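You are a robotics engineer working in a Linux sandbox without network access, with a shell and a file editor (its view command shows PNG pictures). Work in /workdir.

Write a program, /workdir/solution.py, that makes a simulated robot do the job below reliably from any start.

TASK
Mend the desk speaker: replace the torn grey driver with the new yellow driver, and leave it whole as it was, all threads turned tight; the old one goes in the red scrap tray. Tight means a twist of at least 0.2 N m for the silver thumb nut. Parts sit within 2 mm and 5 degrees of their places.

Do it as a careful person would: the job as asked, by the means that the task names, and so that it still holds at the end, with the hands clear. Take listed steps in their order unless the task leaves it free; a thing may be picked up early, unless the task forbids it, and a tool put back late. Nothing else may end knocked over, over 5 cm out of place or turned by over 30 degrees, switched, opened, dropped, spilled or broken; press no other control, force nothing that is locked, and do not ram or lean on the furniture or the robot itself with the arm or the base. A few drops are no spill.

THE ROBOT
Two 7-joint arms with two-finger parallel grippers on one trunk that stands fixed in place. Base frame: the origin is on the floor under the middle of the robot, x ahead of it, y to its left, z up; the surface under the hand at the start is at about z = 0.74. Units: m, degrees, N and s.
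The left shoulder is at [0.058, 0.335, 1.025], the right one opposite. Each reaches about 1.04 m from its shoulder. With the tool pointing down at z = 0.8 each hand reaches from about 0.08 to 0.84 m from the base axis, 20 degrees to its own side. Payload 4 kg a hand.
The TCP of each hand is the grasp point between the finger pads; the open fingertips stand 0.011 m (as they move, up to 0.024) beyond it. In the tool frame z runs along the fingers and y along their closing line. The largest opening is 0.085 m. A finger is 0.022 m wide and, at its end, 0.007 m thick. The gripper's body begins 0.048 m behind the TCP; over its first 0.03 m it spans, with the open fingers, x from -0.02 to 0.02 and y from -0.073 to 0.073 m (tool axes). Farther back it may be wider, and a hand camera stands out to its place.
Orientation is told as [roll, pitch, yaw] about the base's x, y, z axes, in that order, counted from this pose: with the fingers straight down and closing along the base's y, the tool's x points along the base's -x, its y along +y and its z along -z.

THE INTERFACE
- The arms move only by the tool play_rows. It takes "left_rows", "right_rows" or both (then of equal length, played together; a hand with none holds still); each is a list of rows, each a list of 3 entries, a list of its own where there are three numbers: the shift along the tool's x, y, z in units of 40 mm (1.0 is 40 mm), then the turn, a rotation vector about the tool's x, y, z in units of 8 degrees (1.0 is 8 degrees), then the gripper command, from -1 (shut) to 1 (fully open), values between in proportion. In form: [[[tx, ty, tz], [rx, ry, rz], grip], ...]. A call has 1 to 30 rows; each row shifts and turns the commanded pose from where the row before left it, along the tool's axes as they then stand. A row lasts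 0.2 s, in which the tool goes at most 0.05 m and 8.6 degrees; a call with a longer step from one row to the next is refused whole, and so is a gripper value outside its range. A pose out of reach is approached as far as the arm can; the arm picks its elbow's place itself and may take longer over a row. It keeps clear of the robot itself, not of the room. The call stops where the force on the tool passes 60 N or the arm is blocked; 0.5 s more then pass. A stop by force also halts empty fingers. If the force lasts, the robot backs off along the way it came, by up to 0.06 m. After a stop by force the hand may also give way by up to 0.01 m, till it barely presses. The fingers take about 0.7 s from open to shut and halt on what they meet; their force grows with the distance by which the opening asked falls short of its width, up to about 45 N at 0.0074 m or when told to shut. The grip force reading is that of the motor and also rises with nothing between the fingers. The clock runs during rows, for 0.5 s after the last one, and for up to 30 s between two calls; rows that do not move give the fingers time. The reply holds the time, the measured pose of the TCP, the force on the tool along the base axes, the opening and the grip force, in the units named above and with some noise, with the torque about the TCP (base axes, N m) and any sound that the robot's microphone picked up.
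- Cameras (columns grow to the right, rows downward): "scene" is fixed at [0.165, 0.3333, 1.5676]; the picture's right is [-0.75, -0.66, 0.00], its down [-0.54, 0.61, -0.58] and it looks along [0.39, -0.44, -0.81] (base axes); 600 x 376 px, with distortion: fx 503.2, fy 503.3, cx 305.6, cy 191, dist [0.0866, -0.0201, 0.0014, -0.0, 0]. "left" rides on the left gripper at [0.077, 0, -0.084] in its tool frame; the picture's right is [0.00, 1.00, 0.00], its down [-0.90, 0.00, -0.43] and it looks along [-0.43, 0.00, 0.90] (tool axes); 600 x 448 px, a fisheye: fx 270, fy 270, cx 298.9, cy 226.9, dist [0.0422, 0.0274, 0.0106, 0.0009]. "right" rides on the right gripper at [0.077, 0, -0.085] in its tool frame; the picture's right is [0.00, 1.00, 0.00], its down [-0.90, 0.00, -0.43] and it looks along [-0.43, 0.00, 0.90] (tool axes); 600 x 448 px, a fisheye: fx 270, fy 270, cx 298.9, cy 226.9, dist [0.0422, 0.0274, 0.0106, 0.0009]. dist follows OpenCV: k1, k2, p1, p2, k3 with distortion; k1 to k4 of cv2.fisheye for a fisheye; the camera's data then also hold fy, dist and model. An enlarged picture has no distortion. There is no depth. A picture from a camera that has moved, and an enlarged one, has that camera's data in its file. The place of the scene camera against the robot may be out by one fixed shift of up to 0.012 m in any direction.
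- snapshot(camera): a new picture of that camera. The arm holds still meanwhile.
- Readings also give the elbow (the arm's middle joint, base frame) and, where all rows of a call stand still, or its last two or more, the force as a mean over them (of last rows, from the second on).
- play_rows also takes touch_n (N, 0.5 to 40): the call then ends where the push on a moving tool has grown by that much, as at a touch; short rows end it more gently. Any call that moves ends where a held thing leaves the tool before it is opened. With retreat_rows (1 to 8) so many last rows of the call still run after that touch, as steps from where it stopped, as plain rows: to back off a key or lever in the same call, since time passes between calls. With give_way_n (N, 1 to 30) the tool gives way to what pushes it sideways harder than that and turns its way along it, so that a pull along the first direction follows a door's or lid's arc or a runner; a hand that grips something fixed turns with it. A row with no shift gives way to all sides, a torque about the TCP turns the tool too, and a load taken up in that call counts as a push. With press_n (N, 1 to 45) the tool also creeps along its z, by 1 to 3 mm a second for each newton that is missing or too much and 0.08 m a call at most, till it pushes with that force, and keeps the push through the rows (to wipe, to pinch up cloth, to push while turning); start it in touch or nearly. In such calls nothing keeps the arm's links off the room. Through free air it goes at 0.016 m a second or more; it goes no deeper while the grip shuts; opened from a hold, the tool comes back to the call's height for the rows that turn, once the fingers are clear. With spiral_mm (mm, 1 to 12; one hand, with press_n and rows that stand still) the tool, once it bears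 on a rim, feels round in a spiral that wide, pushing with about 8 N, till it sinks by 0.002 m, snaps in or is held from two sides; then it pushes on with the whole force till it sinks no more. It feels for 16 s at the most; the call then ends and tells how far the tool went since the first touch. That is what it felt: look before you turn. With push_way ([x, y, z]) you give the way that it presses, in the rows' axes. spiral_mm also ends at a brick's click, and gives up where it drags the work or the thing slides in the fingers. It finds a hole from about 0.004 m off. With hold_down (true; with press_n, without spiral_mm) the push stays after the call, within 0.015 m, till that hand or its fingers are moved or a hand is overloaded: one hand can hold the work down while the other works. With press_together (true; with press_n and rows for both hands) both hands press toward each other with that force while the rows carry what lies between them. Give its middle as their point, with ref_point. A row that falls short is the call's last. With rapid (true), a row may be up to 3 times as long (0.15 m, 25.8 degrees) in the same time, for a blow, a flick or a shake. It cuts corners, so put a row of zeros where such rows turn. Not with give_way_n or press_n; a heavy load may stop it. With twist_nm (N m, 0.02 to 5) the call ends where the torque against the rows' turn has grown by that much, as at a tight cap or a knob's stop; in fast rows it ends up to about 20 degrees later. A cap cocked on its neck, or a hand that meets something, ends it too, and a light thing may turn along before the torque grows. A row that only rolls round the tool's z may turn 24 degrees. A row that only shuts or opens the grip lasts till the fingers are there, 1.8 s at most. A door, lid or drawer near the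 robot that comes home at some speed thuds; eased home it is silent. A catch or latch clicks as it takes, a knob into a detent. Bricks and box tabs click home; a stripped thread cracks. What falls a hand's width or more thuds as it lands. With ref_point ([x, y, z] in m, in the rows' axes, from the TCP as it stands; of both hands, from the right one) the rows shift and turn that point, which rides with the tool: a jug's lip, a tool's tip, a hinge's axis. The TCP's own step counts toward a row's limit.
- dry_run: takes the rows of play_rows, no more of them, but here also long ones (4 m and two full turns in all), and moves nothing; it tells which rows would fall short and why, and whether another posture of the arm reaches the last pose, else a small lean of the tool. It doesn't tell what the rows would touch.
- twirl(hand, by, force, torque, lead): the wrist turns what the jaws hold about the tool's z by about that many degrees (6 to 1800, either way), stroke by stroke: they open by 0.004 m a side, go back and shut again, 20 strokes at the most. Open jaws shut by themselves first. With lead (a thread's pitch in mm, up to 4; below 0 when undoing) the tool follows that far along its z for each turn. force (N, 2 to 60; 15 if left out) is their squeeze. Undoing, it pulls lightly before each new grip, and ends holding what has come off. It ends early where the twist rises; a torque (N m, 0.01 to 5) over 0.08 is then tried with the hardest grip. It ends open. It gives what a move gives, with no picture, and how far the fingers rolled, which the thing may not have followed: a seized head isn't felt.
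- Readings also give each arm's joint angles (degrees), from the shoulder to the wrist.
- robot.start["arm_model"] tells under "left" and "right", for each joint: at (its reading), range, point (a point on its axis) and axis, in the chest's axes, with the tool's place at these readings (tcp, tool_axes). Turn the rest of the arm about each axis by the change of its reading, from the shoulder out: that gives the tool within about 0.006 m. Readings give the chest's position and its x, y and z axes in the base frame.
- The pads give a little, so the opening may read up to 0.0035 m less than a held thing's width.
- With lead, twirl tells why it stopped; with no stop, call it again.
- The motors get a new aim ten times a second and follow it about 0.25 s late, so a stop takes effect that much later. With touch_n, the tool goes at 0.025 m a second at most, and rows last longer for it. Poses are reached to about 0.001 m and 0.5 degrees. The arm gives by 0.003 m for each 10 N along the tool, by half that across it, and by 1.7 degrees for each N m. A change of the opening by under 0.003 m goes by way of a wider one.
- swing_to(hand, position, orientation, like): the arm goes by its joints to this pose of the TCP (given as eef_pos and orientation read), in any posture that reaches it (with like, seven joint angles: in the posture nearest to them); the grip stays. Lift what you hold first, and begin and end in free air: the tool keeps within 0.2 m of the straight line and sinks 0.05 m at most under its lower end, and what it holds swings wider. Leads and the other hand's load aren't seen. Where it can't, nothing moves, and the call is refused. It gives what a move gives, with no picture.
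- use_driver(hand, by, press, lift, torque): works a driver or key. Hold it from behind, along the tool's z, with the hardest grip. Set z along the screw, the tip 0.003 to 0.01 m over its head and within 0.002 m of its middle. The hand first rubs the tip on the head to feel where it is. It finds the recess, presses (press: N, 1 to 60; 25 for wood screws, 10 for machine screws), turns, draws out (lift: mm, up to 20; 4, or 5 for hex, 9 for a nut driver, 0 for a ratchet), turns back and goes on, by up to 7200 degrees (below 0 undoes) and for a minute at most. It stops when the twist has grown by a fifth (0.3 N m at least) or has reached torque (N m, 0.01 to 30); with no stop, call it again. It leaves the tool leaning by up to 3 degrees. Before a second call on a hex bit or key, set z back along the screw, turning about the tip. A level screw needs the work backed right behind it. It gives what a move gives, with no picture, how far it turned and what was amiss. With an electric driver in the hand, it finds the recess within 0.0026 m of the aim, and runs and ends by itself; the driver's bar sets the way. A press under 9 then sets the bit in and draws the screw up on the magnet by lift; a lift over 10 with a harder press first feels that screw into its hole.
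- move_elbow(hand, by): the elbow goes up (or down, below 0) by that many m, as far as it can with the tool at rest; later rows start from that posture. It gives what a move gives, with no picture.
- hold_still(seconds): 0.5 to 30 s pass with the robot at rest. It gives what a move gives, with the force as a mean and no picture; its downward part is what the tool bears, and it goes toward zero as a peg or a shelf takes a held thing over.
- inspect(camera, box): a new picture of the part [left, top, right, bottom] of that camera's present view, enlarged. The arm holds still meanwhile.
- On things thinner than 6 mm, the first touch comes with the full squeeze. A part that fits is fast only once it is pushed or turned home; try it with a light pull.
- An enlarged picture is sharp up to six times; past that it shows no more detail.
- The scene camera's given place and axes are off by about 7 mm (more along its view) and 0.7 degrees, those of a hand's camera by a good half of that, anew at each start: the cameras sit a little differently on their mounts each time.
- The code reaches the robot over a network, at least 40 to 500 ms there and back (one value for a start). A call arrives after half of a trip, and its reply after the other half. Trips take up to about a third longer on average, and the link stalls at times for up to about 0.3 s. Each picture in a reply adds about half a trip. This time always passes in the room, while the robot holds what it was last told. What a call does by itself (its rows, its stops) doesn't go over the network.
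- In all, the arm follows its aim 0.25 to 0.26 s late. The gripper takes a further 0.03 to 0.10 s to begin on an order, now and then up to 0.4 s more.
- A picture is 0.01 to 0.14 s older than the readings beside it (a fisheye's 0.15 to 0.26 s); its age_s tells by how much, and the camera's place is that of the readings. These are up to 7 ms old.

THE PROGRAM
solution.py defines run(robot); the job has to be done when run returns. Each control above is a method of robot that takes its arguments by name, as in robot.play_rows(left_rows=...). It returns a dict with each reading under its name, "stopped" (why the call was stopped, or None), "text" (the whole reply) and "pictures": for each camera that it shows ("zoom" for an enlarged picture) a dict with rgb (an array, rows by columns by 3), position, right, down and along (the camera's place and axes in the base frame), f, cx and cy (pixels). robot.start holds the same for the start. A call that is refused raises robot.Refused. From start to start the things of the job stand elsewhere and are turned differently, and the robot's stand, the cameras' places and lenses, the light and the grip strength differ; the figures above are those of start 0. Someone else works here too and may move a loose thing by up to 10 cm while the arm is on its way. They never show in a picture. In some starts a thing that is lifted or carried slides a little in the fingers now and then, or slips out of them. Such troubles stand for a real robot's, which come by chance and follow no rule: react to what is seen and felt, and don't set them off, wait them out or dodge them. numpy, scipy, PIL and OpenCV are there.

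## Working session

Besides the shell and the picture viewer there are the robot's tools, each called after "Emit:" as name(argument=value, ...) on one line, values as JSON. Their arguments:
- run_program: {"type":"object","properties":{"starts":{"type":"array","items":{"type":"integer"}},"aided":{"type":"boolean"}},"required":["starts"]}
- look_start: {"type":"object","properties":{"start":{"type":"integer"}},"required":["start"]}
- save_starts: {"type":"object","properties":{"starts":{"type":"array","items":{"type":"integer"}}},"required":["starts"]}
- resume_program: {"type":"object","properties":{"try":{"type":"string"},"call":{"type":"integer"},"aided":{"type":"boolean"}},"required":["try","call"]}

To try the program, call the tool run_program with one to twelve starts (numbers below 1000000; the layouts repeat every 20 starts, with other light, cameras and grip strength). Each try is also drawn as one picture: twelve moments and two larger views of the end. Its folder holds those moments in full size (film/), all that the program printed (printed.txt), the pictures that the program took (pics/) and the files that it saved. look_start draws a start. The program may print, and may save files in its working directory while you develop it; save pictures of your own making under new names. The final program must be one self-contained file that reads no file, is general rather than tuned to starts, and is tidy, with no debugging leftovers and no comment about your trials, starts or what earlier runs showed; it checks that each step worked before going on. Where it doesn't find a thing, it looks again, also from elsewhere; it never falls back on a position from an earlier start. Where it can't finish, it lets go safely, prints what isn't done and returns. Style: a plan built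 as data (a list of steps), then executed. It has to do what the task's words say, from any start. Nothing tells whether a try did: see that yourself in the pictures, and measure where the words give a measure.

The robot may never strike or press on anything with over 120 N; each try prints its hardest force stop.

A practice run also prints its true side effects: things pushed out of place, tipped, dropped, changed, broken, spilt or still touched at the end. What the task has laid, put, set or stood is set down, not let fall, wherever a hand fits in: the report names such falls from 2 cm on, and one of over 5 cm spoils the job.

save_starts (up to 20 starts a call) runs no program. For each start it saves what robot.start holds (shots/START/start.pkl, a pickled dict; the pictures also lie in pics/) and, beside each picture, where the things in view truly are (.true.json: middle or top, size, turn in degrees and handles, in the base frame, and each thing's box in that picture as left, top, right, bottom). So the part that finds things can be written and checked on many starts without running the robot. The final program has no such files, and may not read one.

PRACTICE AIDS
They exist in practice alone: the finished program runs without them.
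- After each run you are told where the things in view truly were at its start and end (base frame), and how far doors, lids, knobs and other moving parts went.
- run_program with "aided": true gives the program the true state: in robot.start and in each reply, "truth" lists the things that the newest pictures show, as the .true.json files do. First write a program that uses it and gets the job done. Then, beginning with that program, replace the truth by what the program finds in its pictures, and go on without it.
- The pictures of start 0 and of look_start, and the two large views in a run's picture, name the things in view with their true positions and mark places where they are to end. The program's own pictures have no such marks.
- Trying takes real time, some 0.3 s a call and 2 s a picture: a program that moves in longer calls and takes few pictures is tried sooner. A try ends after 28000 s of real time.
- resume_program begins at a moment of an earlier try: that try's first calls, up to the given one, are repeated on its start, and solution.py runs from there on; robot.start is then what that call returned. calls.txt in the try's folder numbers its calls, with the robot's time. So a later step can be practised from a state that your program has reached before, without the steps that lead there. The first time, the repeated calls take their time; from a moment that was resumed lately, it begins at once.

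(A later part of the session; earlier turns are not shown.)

View /tmp/m.png

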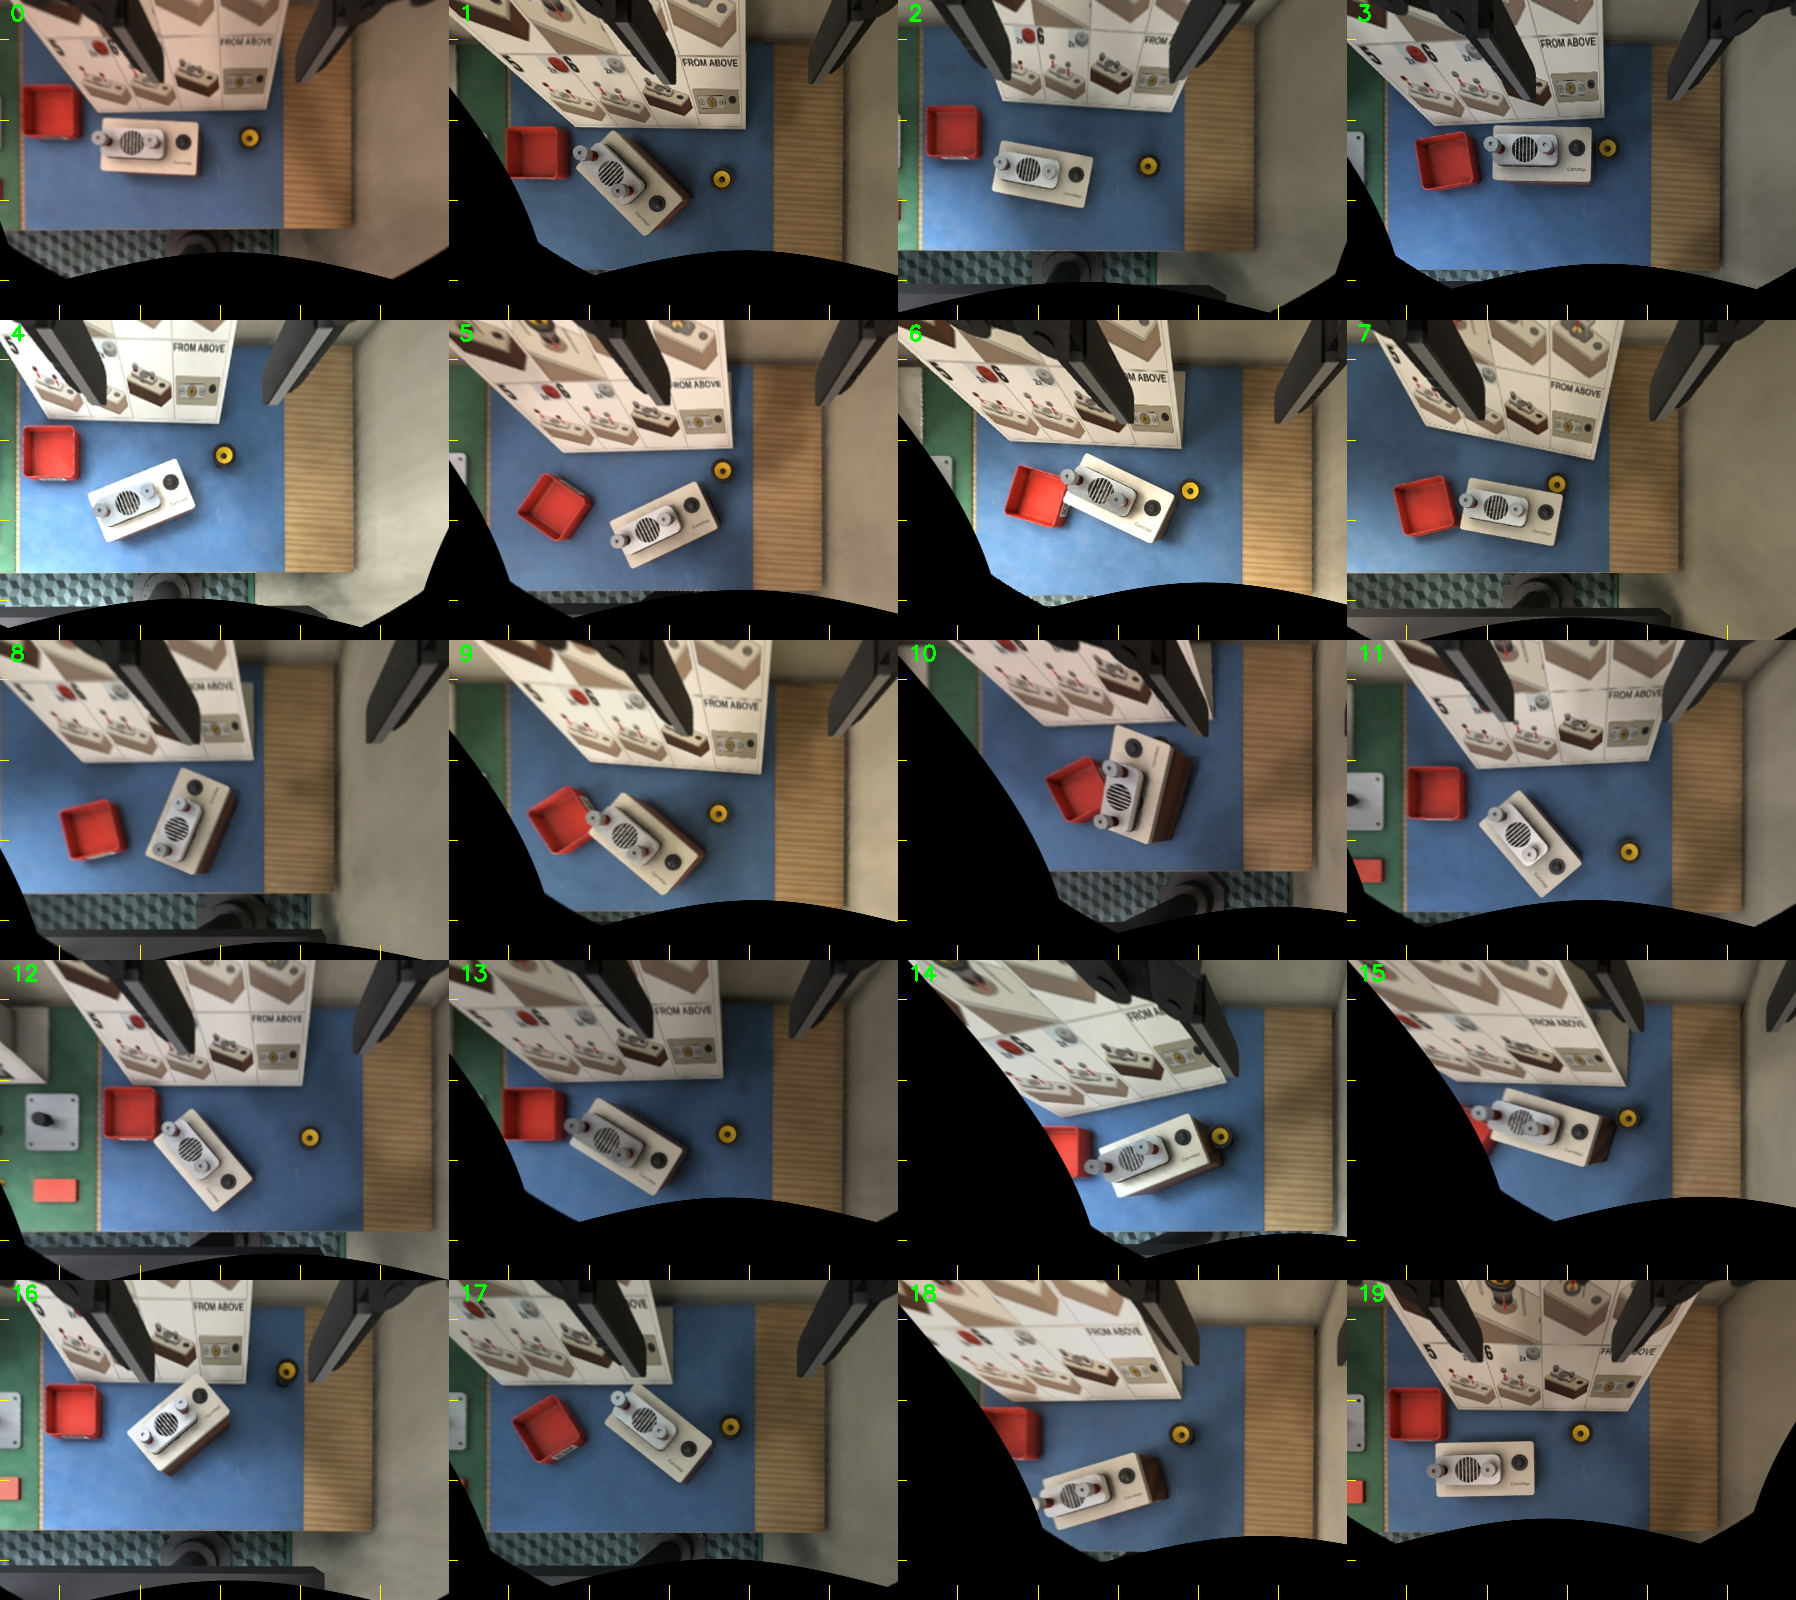

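```bash
cd /workdir; ls; ls dev src runs; cat src/a_core.py; cat src/b_hand.py
```

```text
dev
pics
runs
shots
solution.py
src
start0
dev:
base.py
exp007.py
exp010.py
exp012.py
fit0.py
fit1.py
fit2.py
hook.py
mech.py
mont.py
pk.py
swivel.py
t_dims.py
t_fit.py
t_joint.py
t_stats.py
topdown.py

runs:
002_start0
003_start0
004_start10
004_start7
004_start8
005_start0
006_start0
007_start0
008_start0
009_start0
010_start0
011_start0
012_start0

src:
a_core.py
b_hand.py
import cv2
import numpy as np
from scipy.spatial.transform import Rotation

TABLE = 0.74
SHOULDER = np.array([0.058, -0.335])
TOOL_DOWN = np.diag([-1.0, 1.0, -1.0])


def turned(yaw, pitch=0.0, roll=0.0):
    return Rotation.from_euler("xyz", [roll, pitch, yaw], degrees=True).as_matrix()


def heading(degrees):
    return np.array([np.cos(np.radians(degrees)), np.sin(np.radians(degrees))])


def nearest(angle, to, period=360.0):
    """The angle, shifted by whole periods to lie closest to another."""
    return to + (angle - to + period / 2) % period - period / 2


def bearing(xy):
    """Direction of a place as seen from the right shoulder."""
    return np.degrees(np.arctan2(xy[1] - SHOULDER[1], xy[0] - SHOULDER[0]))


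def fingertip(gap):
    """How far the fingertips stand beyond the TCP at an opening."""
    return np.interp(gap, [0, 0.024, 0.04, 0.058, 0.07, 0.085], [0.024, 0.0238, 0.0224, 0.0194, 0.0162, 0.0109])


# ---------------------------------------------------------------- outlines

def circle(radius, top, bottom=None, centre=(0, 0), hole=False, count=48):
    """Outline points as rows of x, y, normal x, normal y, top height, bottom height."""
    normal = heading(np.arange(count) * 360 / count).T
    heights = np.tile([top, top if bottom is None else bottom], (count, 1))
    return np.hstack([normal * radius + centre, -normal if hole else normal, heights])


def oblong(length, width, corner, top, bottom, count=24):
    rows = []
    for sign in (1, -1):
        for t in np.linspace(-1, 1, count):
            rows.append([sign * length / 2, t * (width / 2 - corner), sign, 0, top, bottom])
            rows.append([t * (length / 2 - corner), sign * width / 2, 0, sign, top, bottom])
    return np.array(rows)


# ---------------------------------------------------------------- pictures

class View:
    """A picture of the hand camera, with the hand as it then stood."""

    def __init__(self, picture, tcp, tool, gap):
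        self.data, self.tcp, self.tool, self.gap = picture, tcp, tool, gap
        self.rgb = cv2.GaussianBlur(picture["rgb"].astype(np.float32), (0, 0), 0.8)
        self.position = np.array(picture["position"])
        self.axes = Rotation.from_matrix(np.column_stack([picture[k] for k in ("right", "down", "along")])).as_matrix()

    def eye(self, mount):
        return self.position + self.axes @ mount[:3]

    def project(self, points, mount):
        d = self.data
        local = (points - self.eye(mount)) @ (self.axes @ turned(mount[5], mount[4], mount[3]))
        if d.get("model") == "fisheye":
            radius = np.maximum(np.hypot(local[..., 0], local[..., 1]), 1e-9)
            angle = np.arctan2(radius, local[..., 2])
            scale = angle * np.polyval([*d["dist"][::-1], 1], angle ** 2) / radius
        else:
            scale = 1 / np.maximum(local[..., 2], 1e-3)
        return local[..., :2] * scale[..., None] * [d["f"], d.get("fy", d["f"])] + [d["cx"], d["cy"]]

    def shows(self, points, mount):
        """Which points lie in the picture and aren't behind the hand."""
        pixels = self.project(points, mount)
        seen = ((pixels > 4) & (pixels < np.array(self.rgb.shape[1::-1]) - 5)).all(-1)
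        if self.data.get("model") == "fisheye":
            seen &= np.linalg.norm(pixels - [self.data["cx"], self.data["cy"]], axis=-1) < 0.95 * self.data["f"]
        eye = (self.eye(mount) - self.tcp) @ self.tool
        ray = (points - self.tcp) @ self.tool - eye
        for face in (0.013, 0.0, -0.013):
            share = (face - eye[0]) / np.minimum(ray[..., 0], -1e-9)
            side = abs(eye[1] + share * ray[..., 1]) - self.gap / 2
            back = fingertip(self.gap) - eye[2] - share * ray[..., 2]
            finger = (back > -0.002) & (side > -0.002) & (side < 0.011 + np.maximum(0.25 * back, 1.6 * back - 0.03))
            seen &= ~((share < 1) & (finger | (back > fingertip(self.gap) + 0.042)))
        return seen

    def sample(self, pixels):
        pixels = pixels.astype(np.float32)
        return cv2.remap(self.rgb, pixels[..., 0], pixels[..., 1], cv2.INTER_LINEAR, borderMode=cv2.BORDER_REPLICATE)


def placed(points, pose):
    """Points of a thing in the base frame; a pose is x, y, z, roll, pitch, yaw."""
    return points @ turned(pose[5], pose[4], pose[3]).T + pose[:3]


def find_edges(view, outline, pose, mount, reach):
    """For each outline point in view, the strongest colour step across the silhouette within reach."""
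    flat = np.zeros(len(outline))
    normal = np.column_stack([outline[:, 2:4], flat])
    points = outline[:, [0, 1, 4]]
    eye = (view.eye(mount) - pose[:3]) @ turned(pose[5], pose[4], pose[3])
    points[:, 2] = np.where(((eye - points) * normal).sum(1) > 0, outline[:, 5], outline[:, 4])
    keep = ~np.isnan(points[:, 2])
    points, normal = points[keep], normal[keep]
    keep = view.shows(placed(points, pose), mount)
    points, normal = points[keep], normal[keep]
    if len(points) < 4:
        return None
    pixels = view.project(placed(points, pose), mount)
    tangent = view.project(placed(points + 1e-4 * np.cross([0, 0, 1], normal), pose), mount) - pixels
    across = tangent[:, ::-1] * [1, -1] / np.linalg.norm(tangent, axis=1, keepdims=True)
    scale = np.median(np.linalg.norm(tangent, axis=1)) / 1e-4
    half = int(np.ceil(2 * reach * scale)) + 3
    steps = np.arange(-half, half + 1) * 0.5
    profile = view.sample(pixels[:, None] + steps[None, :, None] * across[:, None])
    contrast = np.linalg.norm(profile[:, 4:] - profile[:, :-4], axis=2)
    steps = steps[2:-2]
    best = np.clip((contrast * (1 - 0.3 * (steps / steps[-1]) ** 2)).argmax(1), 1, len(steps) - 2)
    before, peak, after = (contrast[np.arange(len(best)), best + k] for k in (-1, 0, 1))
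    shift = steps[best] + 0.25 * np.clip((before - after) / np.minimum(before - 2 * peak + after, -1e-6), -2, 2)
    sharp = (peak > 5) & (peak > 0.98 * np.maximum(before, after))
    return points, pixels + shift[:, None] * across, across, sharp, scale


def fit(views, outline, pose, spread, mount, mount_spread=(0,) * 6, reaches=(0.004, 0.002, 0.001)):
    """Lay an outline on the edges in the views.

    The spreads say how far each number of the pose and of the camera's mount may be off.
    Gives the pose, the mount and the share of the outline that lies on an edge.
    """
    prior = np.array([*pose, *mount], float)
    sigma = np.array([*spread, *mount_spread], float)
    state, free, share = prior.copy(), np.flatnonzero(sigma), 0.0
    for reach in reaches:
        found = [(view, find_edges(view, outline, state[:6], state[6:], reach)) for view in views]
        found = [(view, *edges) for view, edges in found if edges]
        if not found:
            return prior[:6], prior[6:], 0.0

        def misfit(s):
            return np.concatenate([((view.project(placed(points, s[:6]), s[6:]) - pixels) * across).sum(1)
                                   for view, points, pixels, across, _, _ in found])

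        sharp = np.concatenate([edges[4] for edges in found])
        width = max(0.35 * reach * np.mean([edges[5] for edges in found]), 0.6)
        miss = misfit(state)
        slope = np.column_stack([(misfit(state + np.eye(12)[k] * sigma[k] * 1e-3) - miss) * 1e3 for k in free])
        offset, step = (state - prior)[free] / sigma[free], np.zeros(len(free))
        for softness in (2, 1.5, 1, 1, 1, 1):
            weight = sharp / (1 + ((miss + slope @ step) / (width * softness)) ** 2) / (2 * width) ** 2
            step = -np.linalg.solve(slope.T * weight @ slope + np.eye(len(free)), slope.T * weight @ miss + offset)
        state[free] += step * sigma[free]
        share = np.mean(sharp & (abs(misfit(state)) < 1.2))
    return state[:6], state[6:], share


# ---------------------------------------------------------------- the hand

class Hand:
    """Turns poses into rows, and keeps track of where the arm was last told to be."""

    def __init__(self, robot, side):
        self.robot, self.side, self.reply = robot, side, robot.start
        self.aim, self.axes = self.position, self.tool
        self.yaw, self.lean, self.opening = self.read("orientation")[2], 0.0, self.gap

    def read(self, name):
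        return self.reply[f"{self.side}_{name}"]

    @property
    def position(self):
        return np.array(self.read("eef_pos"))

    @property
    def tool(self):
        return turned(*self.read("orientation")[::-1]) @ TOOL_DOWN

    @property
    def gap(self):
        return self.read("finger_gap")

    def row(self, aim, axes):
        shift = self.axes.T @ (aim - self.aim) / 0.04
        turn = Rotation.from_matrix(self.axes.T @ axes).as_rotvec(degrees=True) / 8
        self.aim, self.axes = aim, axes
        return [shift.tolist(), turn.tolist(), float(np.clip(self.opening / 0.0425 - 1, -1, 1))]

    def wait(self, count=1, opening=None):
        """Rows that stand still; the first one may work the fingers."""
        if opening is not None:
            self.opening = opening
        return [[[0, 0, 0], [0, 0, 0], self.row(self.aim, self.axes)[2]]] * count

    def line(self, xy=None, z=None, yaw=None, lean=None, step=0.045):
        """Rows along a straight line; what is left out stays as it is."""
        start = np.array([*self.aim, self.yaw, self.lean])
        wanted = [*(self.aim[:2] if xy is None else xy[:2]), z, yaw, lean]
        end = np.array([old if new is None else new for old, new in zip(start, wanted)])
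        count = int(np.ceil(max(np.linalg.norm(end[:3] - start[:3]) / step, np.hypot(*(end - start)[3:]) / 7.5, 1)))
        self.yaw, self.lean = end[3:]
        return [self.row(s[:3], turned(s[3], s[4]) @ TOOL_DOWN) for s in np.linspace(start, end, count + 1)[1:]]

    def roll(self, yaw, rise=0.0, step=23.5):
        """Rows that only turn the tool about its own axis and follow a thread along it."""
        count = int(np.ceil(max(abs(yaw - self.yaw) / step, 1)))
        spin = Rotation.from_euler("z", (self.yaw - yaw) / count, degrees=True).as_matrix()
        self.yaw = yaw
        return [self.row(self.aim - self.axes[:, 2] * rise / count, self.axes @ spin) for _ in range(count)]

    def play(self, rows, trust=0.3, **options):
        """Play the rows. Gives the reason why they didn't run to their end, or None."""
        for first in range(0, len(rows), 30):
            self.reply = self.robot.play_rows(**{f"{self.side}_rows": rows[first:first + 30]}, **options)
            if self.reply["stopped"]:
                break
        stop = self.reply["stopped"]
        askew = Rotation.from_matrix(self.tool @ self.axes.T).magnitude() > np.radians(5)
        if not stop and (askew or np.linalg.norm(self.position - self.aim) > 0.012):
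            stop = "fell short"
        self.follow(1.0 if stop else trust)
        return stop

    def follow(self, trust):
        """Draw the tracked aim toward the measured pose."""
        error = Rotation.from_matrix(self.tool @ self.axes.T).as_rotvec()
        self.aim = self.aim + trust * (self.position - self.aim)
        self.axes = Rotation.from_rotvec(trust * error).as_matrix() @ self.axes
        if trust == 1.0:
            self.yaw = self.measured_yaw()

    def measured_yaw(self):
        """The yaw with its whole turns, which the last wrist joint tells."""
        expected = bearing(self.position) - 170 + 1.15 * self.read("joint angles")[6]
        return nearest(self.read("orientation")[2], expected)

    def view(self, box=None):
        """A picture from the hand: the whole fisheye, or an enlarged part of it."""
        if box is None:
            picture = self.robot.snapshot(camera=self.side)["pictures"][self.side]
        else:
            picture = self.robot.inspect(camera=self.side, box=list(box))["pictures"]["zoom"]
        return View(picture, self.position, self.tool, self.gap)
```

```bash
cd /workdir; cat dev/hook.py; cat dev/exp010.py; cat dev/t_fit.py; cat dev/t_stats.py; cat dev/topdown.py; nproc; free -g
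```

```text
# ---- development hook
import pickle, sys
np.set_printoptions(precision=4, suppress=True, linewidth=170)
_N=[0]; _TRUTH=[[]]
class Spy:
    def __init__(s,r): s._r=r; s.start=r.start; s.Refused=r.Refused
    def __getattr__(s,k):
        f=getattr(s._r,k)
        def g(**kw):
            r=f(**kw); _N[0]+=1
            if r.get('truth'): _TRUTH[0]=r['truth']
            return r
        return g
_play=Hand.play
def _play2(s,rows,trust=0.3,tag=None,**o):
    aim,axes=s.aim.copy(),s.axes.copy(); out=_play(s,rows,trust,**o); l=s.reply
    tag=tag or sys._getframe(1).f_code.co_name
    print('%3d %-10s %6.1f'%(_N[0],tag[:10],l['time']),s.position,'y%.0f'%s.yaw,'e',np.round((s.position-aim)*1e3,1),np.round(Rotation.from_matrix(s.tool@axes.T).as_rotvec(degrees=True),1),'F',s.read('ft_force'),'T',s.read('wrist_torque')[2],'g',s.gap,s.read('grasp_force'),'j7',s.read('joint angles')[6],'el',s.read('elbow')[1],'STOP '+out[8:110] if out else '',l.get('sound') or '')
    if out=='fell short': print(l['text'][l['text'].find('chest axes'):])
    return out
Hand.play=_play2
_view=Hand.view
def _view2(s,box=None,tag=None):
    v=_view(s,box); tag='%03d_%s'%(_N[0],tag or sys._getframe(1).f_code.co_name); v.name=tag; v.truth=_TRUTH[0]
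    pickle.dump(dict(pic=v.data,truth=_TRUTH[0],last={k:x for k,x in s.reply.items() if k!='pictures'}),open('z_%s.pkl'%tag,'wb'))
    return v
Hand.view=_view2
def true_of(name,near=None):
    c=[t for t in _TRUTH[0] if name in t['name'] and 'centre' in t]
    if near is not None: c.sort(key=lambda t:np.linalg.norm(np.array(t['centre'][:2])-near[:2]))
    return c[0] if c else None
CAB=np.vstack([oblong(.2,.11,.01,.072,np.nan),circle(.017,.0725,centre=(.071,.012))])
P={'nut':('silver thumb',.026,.014,.002,circle(.013,.014,0)),'wash':('washer',.02,.009,.0015,circle(.01,.009,0)),
   'grille':('grille',.057,.009,.002,oblong(.122,.057,.015,.009,0)),'plate':('clamp',.06,.004,-.0003,oblong(.122,.06,.015,.004,0)),
   'new':('yellow driver',.056,.036,.0308,circle(.028,.036,np.nan)),'old':('grey driver',.056,.036,.0308,circle(.028,.036,np.nan))}
BOX=(150,80,450,380)
def run(robot):
    robot=Spy(robot); h=Hand(robot,'right'); h.yaw=h.measured_yaw()
    cab=np.array([.516,-.056,.74,0,0,-92.]); c=cab[:2].copy(); n=bearing(c)-180; V=[]
    cab=np.array([.5168,-.0573,.74,0,0,-92.26]); m=np.array([0.0012,0.0015,-0.0093,0.2412,-0.4395,0.2428])
    S=dict(cab=cab)
    def at(d): return S['cab'][:2]+d*heading(S['cab'][5])
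    def relook(tag):
        v=h.view(BOX,tag); S['cab'],_,s=fit([v],CAB,S['cab'],[.003,.003,0,0,0,1.5],m,reaches=(.003,.0015,.001)); print('   cab',S['cab'],round(s,2),true_of('cabinet')['centre']); return v
    def pick(key,xy,z0,yaw,lean=0,usefit=True):
        name,w,ht,up,o=P[key]; zg=z0+up+fingertip(w); h.opening=w+.013
        h.play(h.line(z=max(.90,h.aim[2]))+h.line(xy,max(.90,zg+.05),yaw,lean)+h.line(z=zg+ht-up+.028)+h.wait(3),tag='above'); v=h.view(BOX,'table_'+key)
        t=true_of(name,np.array(xy)); p0=np.array([*t['centre'][:2],z0,0,0,nearest(t['yaw'],yaw,180) if key in('grille','plate') else yaw])
        p,_,s=fit([v],o,p0,[.005,.005,0,0,0,3 if key in('grille','plate') else 0],m); print('   part',p,s,t['centre'],t['yaw'],t['tilt'])
        if not usefit: p=p0
        h.play(h.line(p[:2],h.aim[2]-.012,p[5])+h.line(z=zg,step=.005),touch_n=6,tag='down')
        h.play(h.wait(1,0),trust=0,tag='grip'); h.view(BOX,'grip_'+key)
        return up+fingertip(w)
    def setdown(key,xy,z0,yaw,drop):
        h.play(h.line(z=.93 if key=='old' else .90,step=.02)+h.line(xy,yaw=yaw,lean=0)+h.line(z=z0+drop+.008),tag='over')
        h.play(h.line(z=z0+drop-.005,step=.003),touch_n=3,tag='set')
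        h.play(h.wait(1,P[key][1]+.012)+h.line(z=.90),tag='free')
    def insert(key,d,seat,yaw,drop,off=(0,0),release=True):
        name=P[key][0]; top=.852
        h.play(h.line(z=top+.008+drop,step=.03)+h.line(at(d),yaw=yaw,lean=0)+h.wait(3),tag='hover'); relook('hover_'+key); t=true_of(name,h.position); print('   held',t['centre'],t['yaw'],t['tilt'])
        if key in('grille','plate'): yaw=nearest(S['cab'][5],yaw,180)
        h.play(h.line(at(d)+off,top+.003+drop if key!='new' else .818+drop,yaw)+h.wait(1),trust=.7,tag='fine')
        h.play(h.line(at(d)+off,step=.004)+h.line(z=seat+drop-.004,step=.004),touch_n=8,tag='insert'); print('   bottom at',h.position[2]-drop)
        if release:
            h.play(h.wait(1,P[key][1]+.012)+h.line(z=.90)+h.wait(2),tag='free'); relook('put_'+key); t=true_of(name,h.position); print('   put',t['centre'],t['yaw'],t['tilt'])
    h.play(h.line([.42,-.25],1.0,-190),tag='away')
    l=Hand(robot,'left'); l.measured_yaw=lambda:l.read('orientation')[2]; l.opening=.073
    tz=(turned(45,16)@TOOL_DOWN)[:,2]; g=np.array([.5995,.187,.763])-tz*(fingertip(.06)-.003)
    l.play(l.line(g-tz*.1,(g-tz*.1)[2],45,16)+l.line(g-tz*.03,(g-tz*.03)[2])); l.play(l.line(g,g[2],step=.005),touch_n=6); l.play(l.wait(1,0))
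    l.play(l.line(z=.88)+l.line([.45,.1],.88,88,0)+l.line([.372,-.05])+l.line(z=.77)); l.play(l.line(z=.752,step=.003),touch_n=3); l.play(l.wait(1,.072)+l.line(z=.9)+l.line([.33,.42],1.08,0))
    drop=pick('old',at(-.024),.782,-92); setdown('old',[.47,.22],.74,-135,drop)
    drop=pick('new',[.542,-.27],.74,-190); insert('new',-.024,.782,-92,drop)
    drop=pick('plate',[.372,-.05],.74,-92); insert('plate',-.024,.818,-92,drop)
    drop=pick('grille',[.387,.111],.74,-92); insert('grille',-.024,.822,-92,drop)
    drop=pick('wash',[.439,-.24],.74,-190); insert('wash',.023,.831,-190,drop)
    drop=pick('wash',[.439,-.29],.74,-190); insert('wash',-.071,.831,-190,drop,(.0018,0))
    drop=pick('nut',[.389,-.22],.74,-200); y0=bearing(at(.023))-100; insert('nut',.023,.846,y0,drop,release=False)
    xy=h.aim[:2].copy()
    h.play(h.roll(y0-250),press_n=3,trust=1.0,tag='start'); z=h.position[2]; h.view(BOX,'started'); print(true_of('silver thumb',h.position))
    if not h.play(h.line(z=z+.006,step=.002),touch_n=4,tag='pull'): print('not engaged')
    for k in range(12):
        h.play(h.wait(1,.034)+h.line(xy,z)+h.roll(y0)+h.wait(1,.0235),trust=.15,tag='back')
        z-=.0007
        stop=h.play(h.roll(y0-250,-.0007),trust=.15,twist_nm=.08,tag='stroke')
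        if stop: print(h.reply['text']); break
    h.view(BOX,'seated'); print(true_of('silver thumb',h.position),true_of('cabinet'))
    h.play(h.wait(1,.034)+h.line(xy,z)+h.roll(y0-40)+h.wait(1,0),trust=.15,tag='back')
    for k in range(8):
        h.play(h.roll(h.yaw-4,step=2)+h.wait(2),trust=0,tag='tighten')
        if abs(h.read('wrist_torque')[2])>.4: break
    h.view(BOX,'tight'); print(true_of('silver thumb',h.position),true_of('cabinet'))
    h.play(h.wait(1,.036)+h.line(z=.90)+h.wait(3),tag='free'); relook('end')
import sys,pickle; sys.path.insert(0,'/workdir/src')
from a_core import *
np.set_printoptions(precision=4, suppress=True, linewidth=160)
def load(f):
    d=pickle.load(open(f,'rb')); l=d['last']
    o=l['right_orientation']
    v=View(d['pic'],np.array(l['right_eef_pos']),turned(o[2],o[1],o[0])@TOOL_DOWN,l['right_finger_gap']); v.truth=d['truth']; v.name=f.split('/')[-1][2:-4]; v.yaw=o[2]
    return v
def truth(v,name,near=None):
    c=[t for t in v.truth if name in t['name'] and 'centre' in t]
    if near is not None: c.sort(key=lambda t:np.linalg.norm(np.array(t['centre'][:2])-near[:2]))
    return c[0] if c else None
def draw(v,outline,pose,mount,K=2,im=None):
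    if im is None:
        im=cv2.resize(v.data['rgb'],None,fx=K,fy=K,interpolation=cv2.INTER_CUBIC); cv2.putText(im,v.name,(4,24),0,0.9,(0,255,0),2)
    e=find_edges(v,outline,pose,mount,0.001)
    if e:
        uv=v.project(placed(e[0],pose),mount)
        for a,b,n,s in zip(uv,e[1],e[2],e[3]):
            ok=s and abs((a-b)@n)<1.2
            cv2.circle(im,tuple(np.round(((a+.5)*K-.5)*8).astype(int)),12,(0,255,0) if ok else (255,0,255),-1,cv2.LINE_AA,3)
    return im
def sheet(ims,cols=3,W=600,out='/tmp/m.png'):
    ims=[cv2.resize(i,(W,int(W*i.shape[0]/i.shape[1])),interpolation=cv2.INTER_AREA) for i in ims]
    H=max(i.shape[0] for i in ims); ims=[np.pad(i,((0,H-i.shape[0]),(0,0),(0,0))) for i in ims]
    while len(ims)%cols: ims.append(ims[0]*0)
    cv2.imwrite(out,np.vstack([np.hstack(ims[i:i+cols]) for i in range(0,len(ims),cols)])[...,::-1])
if __name__=='__main__':
    R='/workdir/runs/007_start0/z_%s.pkl'
    CAB=np.vstack([oblong(.2,.11,.01,.072,np.nan),circle(.017,.0725,centre=(.071,.012))])
    V=[load(R%('cal%d'%i)) for i in range(4)]
    import time; t=time.time()
    p,m,s=fit(V,CAB,[.513,-.054,.74,0,0,-93],[.01,.01,0,0,0,3],np.zeros(6),[.004,.004,.006,.5,.5,.5],(.012,.008,.005,.003,.002,.001,.001))
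    print(p,m,s,time.time()-t)
    ims=[]
    O={'nut':(circle(.013,.014,0),.007),'wash':(circle(.01,.009,0),.0045),'grille':(oblong(.122,.057,.015,.009,0),.0045),'plate':(np.vstack([oblong(.122,.06,.015,.004,0),circle(.024,.004,0,hole=True)]),.002)}
    for tag,key,name in (('table_nutA','nut','silver thumb'),('table_nutB','nut','silver thumb'),('table_washA','wash','washer'),('table_washB','wash','washer'),('table_grille','grille','grille'),('table_plate','plate','clamp'),('hand_nutA','nut','silver thumb'),('hand_nutB','nut','silver thumb'),('hand_washA','wash','washer'),('hand_washB','wash','washer'),('hand_grille','grille','grille'),('hand_plate','plate','clamp')):
        v=load(R%tag); t=truth(v,name,v.tcp); o,h=O[key]
        p0=np.array([*t['centre'],0,0,t['yaw']]); p0[2]-=h
        if 'table' in tag: p0[2]=.74
        p,_,s=fit([v],o,p0,[.005,.005,0,0,0,3 if key in('grille','plate') else 0],m)
        print(tag,(p-p0)[:3]*1e3,(p-p0)[3:],round(s,2)); ims.append(draw(v,o,p,m)[150:1050,150:1050])
    sheet(ims,4,450)
    # occlusion mask
    ims=[]
    for tag in ('above_nutA','hand_washA','table_grille','overview'):
        v=load(R%tag); xs=np.arange(-.3,.3,.001); P=np.stack(np.broadcast_arrays(xs[:,None]+v.tcp[0],xs[None]+v.tcp[1],.74),-1)
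        im=v.sample(v.project(P,m)).astype(np.uint8); sh=v.shows(P,m); im[~sh]=im[~sh]//2+np.array([0,90,0],np.uint8); ims.append(im)
    sheet(ims,4,450,'/tmp/m2.png')
import sys,json,glob; sys.path.insert(0,'/workdir/dev')
from t_fit import *
def things(s):
    T={}
    for c in('right','left','scene'):
        for t in json.load(open(f'/workdir/shots/{s}/pics/000_{c}.true.json'))['things']: T.setdefault(t['name'],t)
    return T
def startview(s,side='right'):
    d=pickle.load(open(f'/workdir/shots/{s}/start.pkl','rb')); o=d[side+'_orientation']
    v=View(d['pictures'][side],np.array(d[side+'_eef_pos']),turned(o[2],o[1],o[0])@TOOL_DOWN,d[side+'_finger_gap']); v.name=str(s); v.truth=list(things(s).values()); return v
if __name__=='__main__':
  print(things(0)['desk speaker leaflet']); print(things(0)['red scrap tray']);print(things(0)['silver grille'])
  for s in range(20):
    T=things(s); v=startview(s); c=T['wooden speaker cabinet']; L=T['desk speaker leaflet']; D=T.get('new yellow driver'); tr=T['red scrap tray']
    n=heading(L['yaw']+90); u=heading(L['yaw']); 
    def rel(p): d=np.array(p[:2])-L['centre'][:2]; return np.round([d@n,d@u],3)
    cc=np.array(c['centre'][:2]); A=cc+.023*heading(c['yaw']); B=cc-.071*heading(c['yaw'])
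    print(s,v.tcp.round(2),'cab',c['centre'][:2],c['yaw'],'leaf',L['centre'][:2],L['yaw'],L['size'],'A',rel(A),'B',rel(B),'drv',D and (D['centre'][:2],rel(D['centre'])),'tray',rel(tr['centre']))
  def col(v,P):
    c=np.median(v.sample(v.project(np.array(P)[None],np.zeros(6)))[0],0); l=np.log(c+3); return '%3.0f %5.2f %5.2f'%(c.mean(),l[0]-l[1],l[2]-l[1])
  print('   cream | yellow | red tray | mat | grille')
  for s in range(20):
    T=things(s); v=startview(s); c=T['wooden speaker cabinet']; D=T.get('new yellow driver'); tr=T['red scrap tray']; pose=np.array([*c['centre'][:2],.74,0,0,c['yaw']])
    ring=lambda r,z:np.c_[circle(r,0)[:,:2],np.full(48,z)]
    print('%2d'%s,col(v,placed(np.array([[x,y,.072] for x in np.linspace(-.08,.08,9) for y in(-.043,.043)]),pose)),'|',col(v,ring(.013,.772)+[*D['centre'][:2],0]) if D else ' '*15,'|',col(v,ring(.02,.744)+[*tr['centre'][:2],0]),'|',col(v,placed(ring(.125,0),pose)),'|',col(v,placed(np.array([[x,y,.091] for x in(-.05,0) for y in(-.022,.022)]),pose)))
import numpy as np, cv2, pickle, json
def project(p, X):
    d=X-p['position']; x=d@p['right']; y=d@p['down']; z=d@p['along']
    if p.get('model')=='fisheye':
        r=np.hypot(x,y); th=np.arctan2(r,z); k=p['dist']
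        s=th*(1+k[0]*th**2+k[1]*th**4+k[2]*th**6+k[3]*th**8)/np.maximum(r,1e-9)
        return np.stack([p['cx']+p['f']*x*s,p['cy']+p['fy']*y*s],-1)
    a,b=x/z,y/z
    return np.stack([p['cx']+p['f']*a,p['cy']+p['f']*b],-1)
if __name__=='__main__':
    tiles=[]
    for s in range(20):
        d=pickle.load(open(f'shots/{s}/start.pkl','rb'))
        xs=np.arange(0.9,0.1,-0.0025); ys=np.arange(0.35,-0.77,-0.0025)
        X=np.stack(np.broadcast_arrays(xs[:,None],ys[None,:],0.74),-1)
        p=d['pictures']['right']; uv=project(p,X).astype(np.float32)
        im=cv2.remap(p['rgb'],uv[...,0],uv[...,1],cv2.INTER_LINEAR)
        for x in (0.2,0.4,0.6,0.8): cv2.line(im,(0,int((0.9-x)/0.0025)),(8,int((0.9-x)/0.0025)),(255,255,0))
        for y in (0.2,0,-0.2,-0.4,-0.6): cv2.line(im,(int((0.35-y)/0.0025),305),(int((0.35-y)/0.0025),320),(255,255,0))
        cv2.putText(im,str(s),(10,20),0,0.7,(0,255,0),2)
        tiles.append(im)
    cv2.imwrite('/tmp/m.png',np.vstack([np.hstack(tiles[i:i+4]) for i in range(0,20,4)])[...,::-1])
2
               total        used        free      shared  buff/cache   available
Mem:               3           0           3           0           0           3
Swap:              0           0           0
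```

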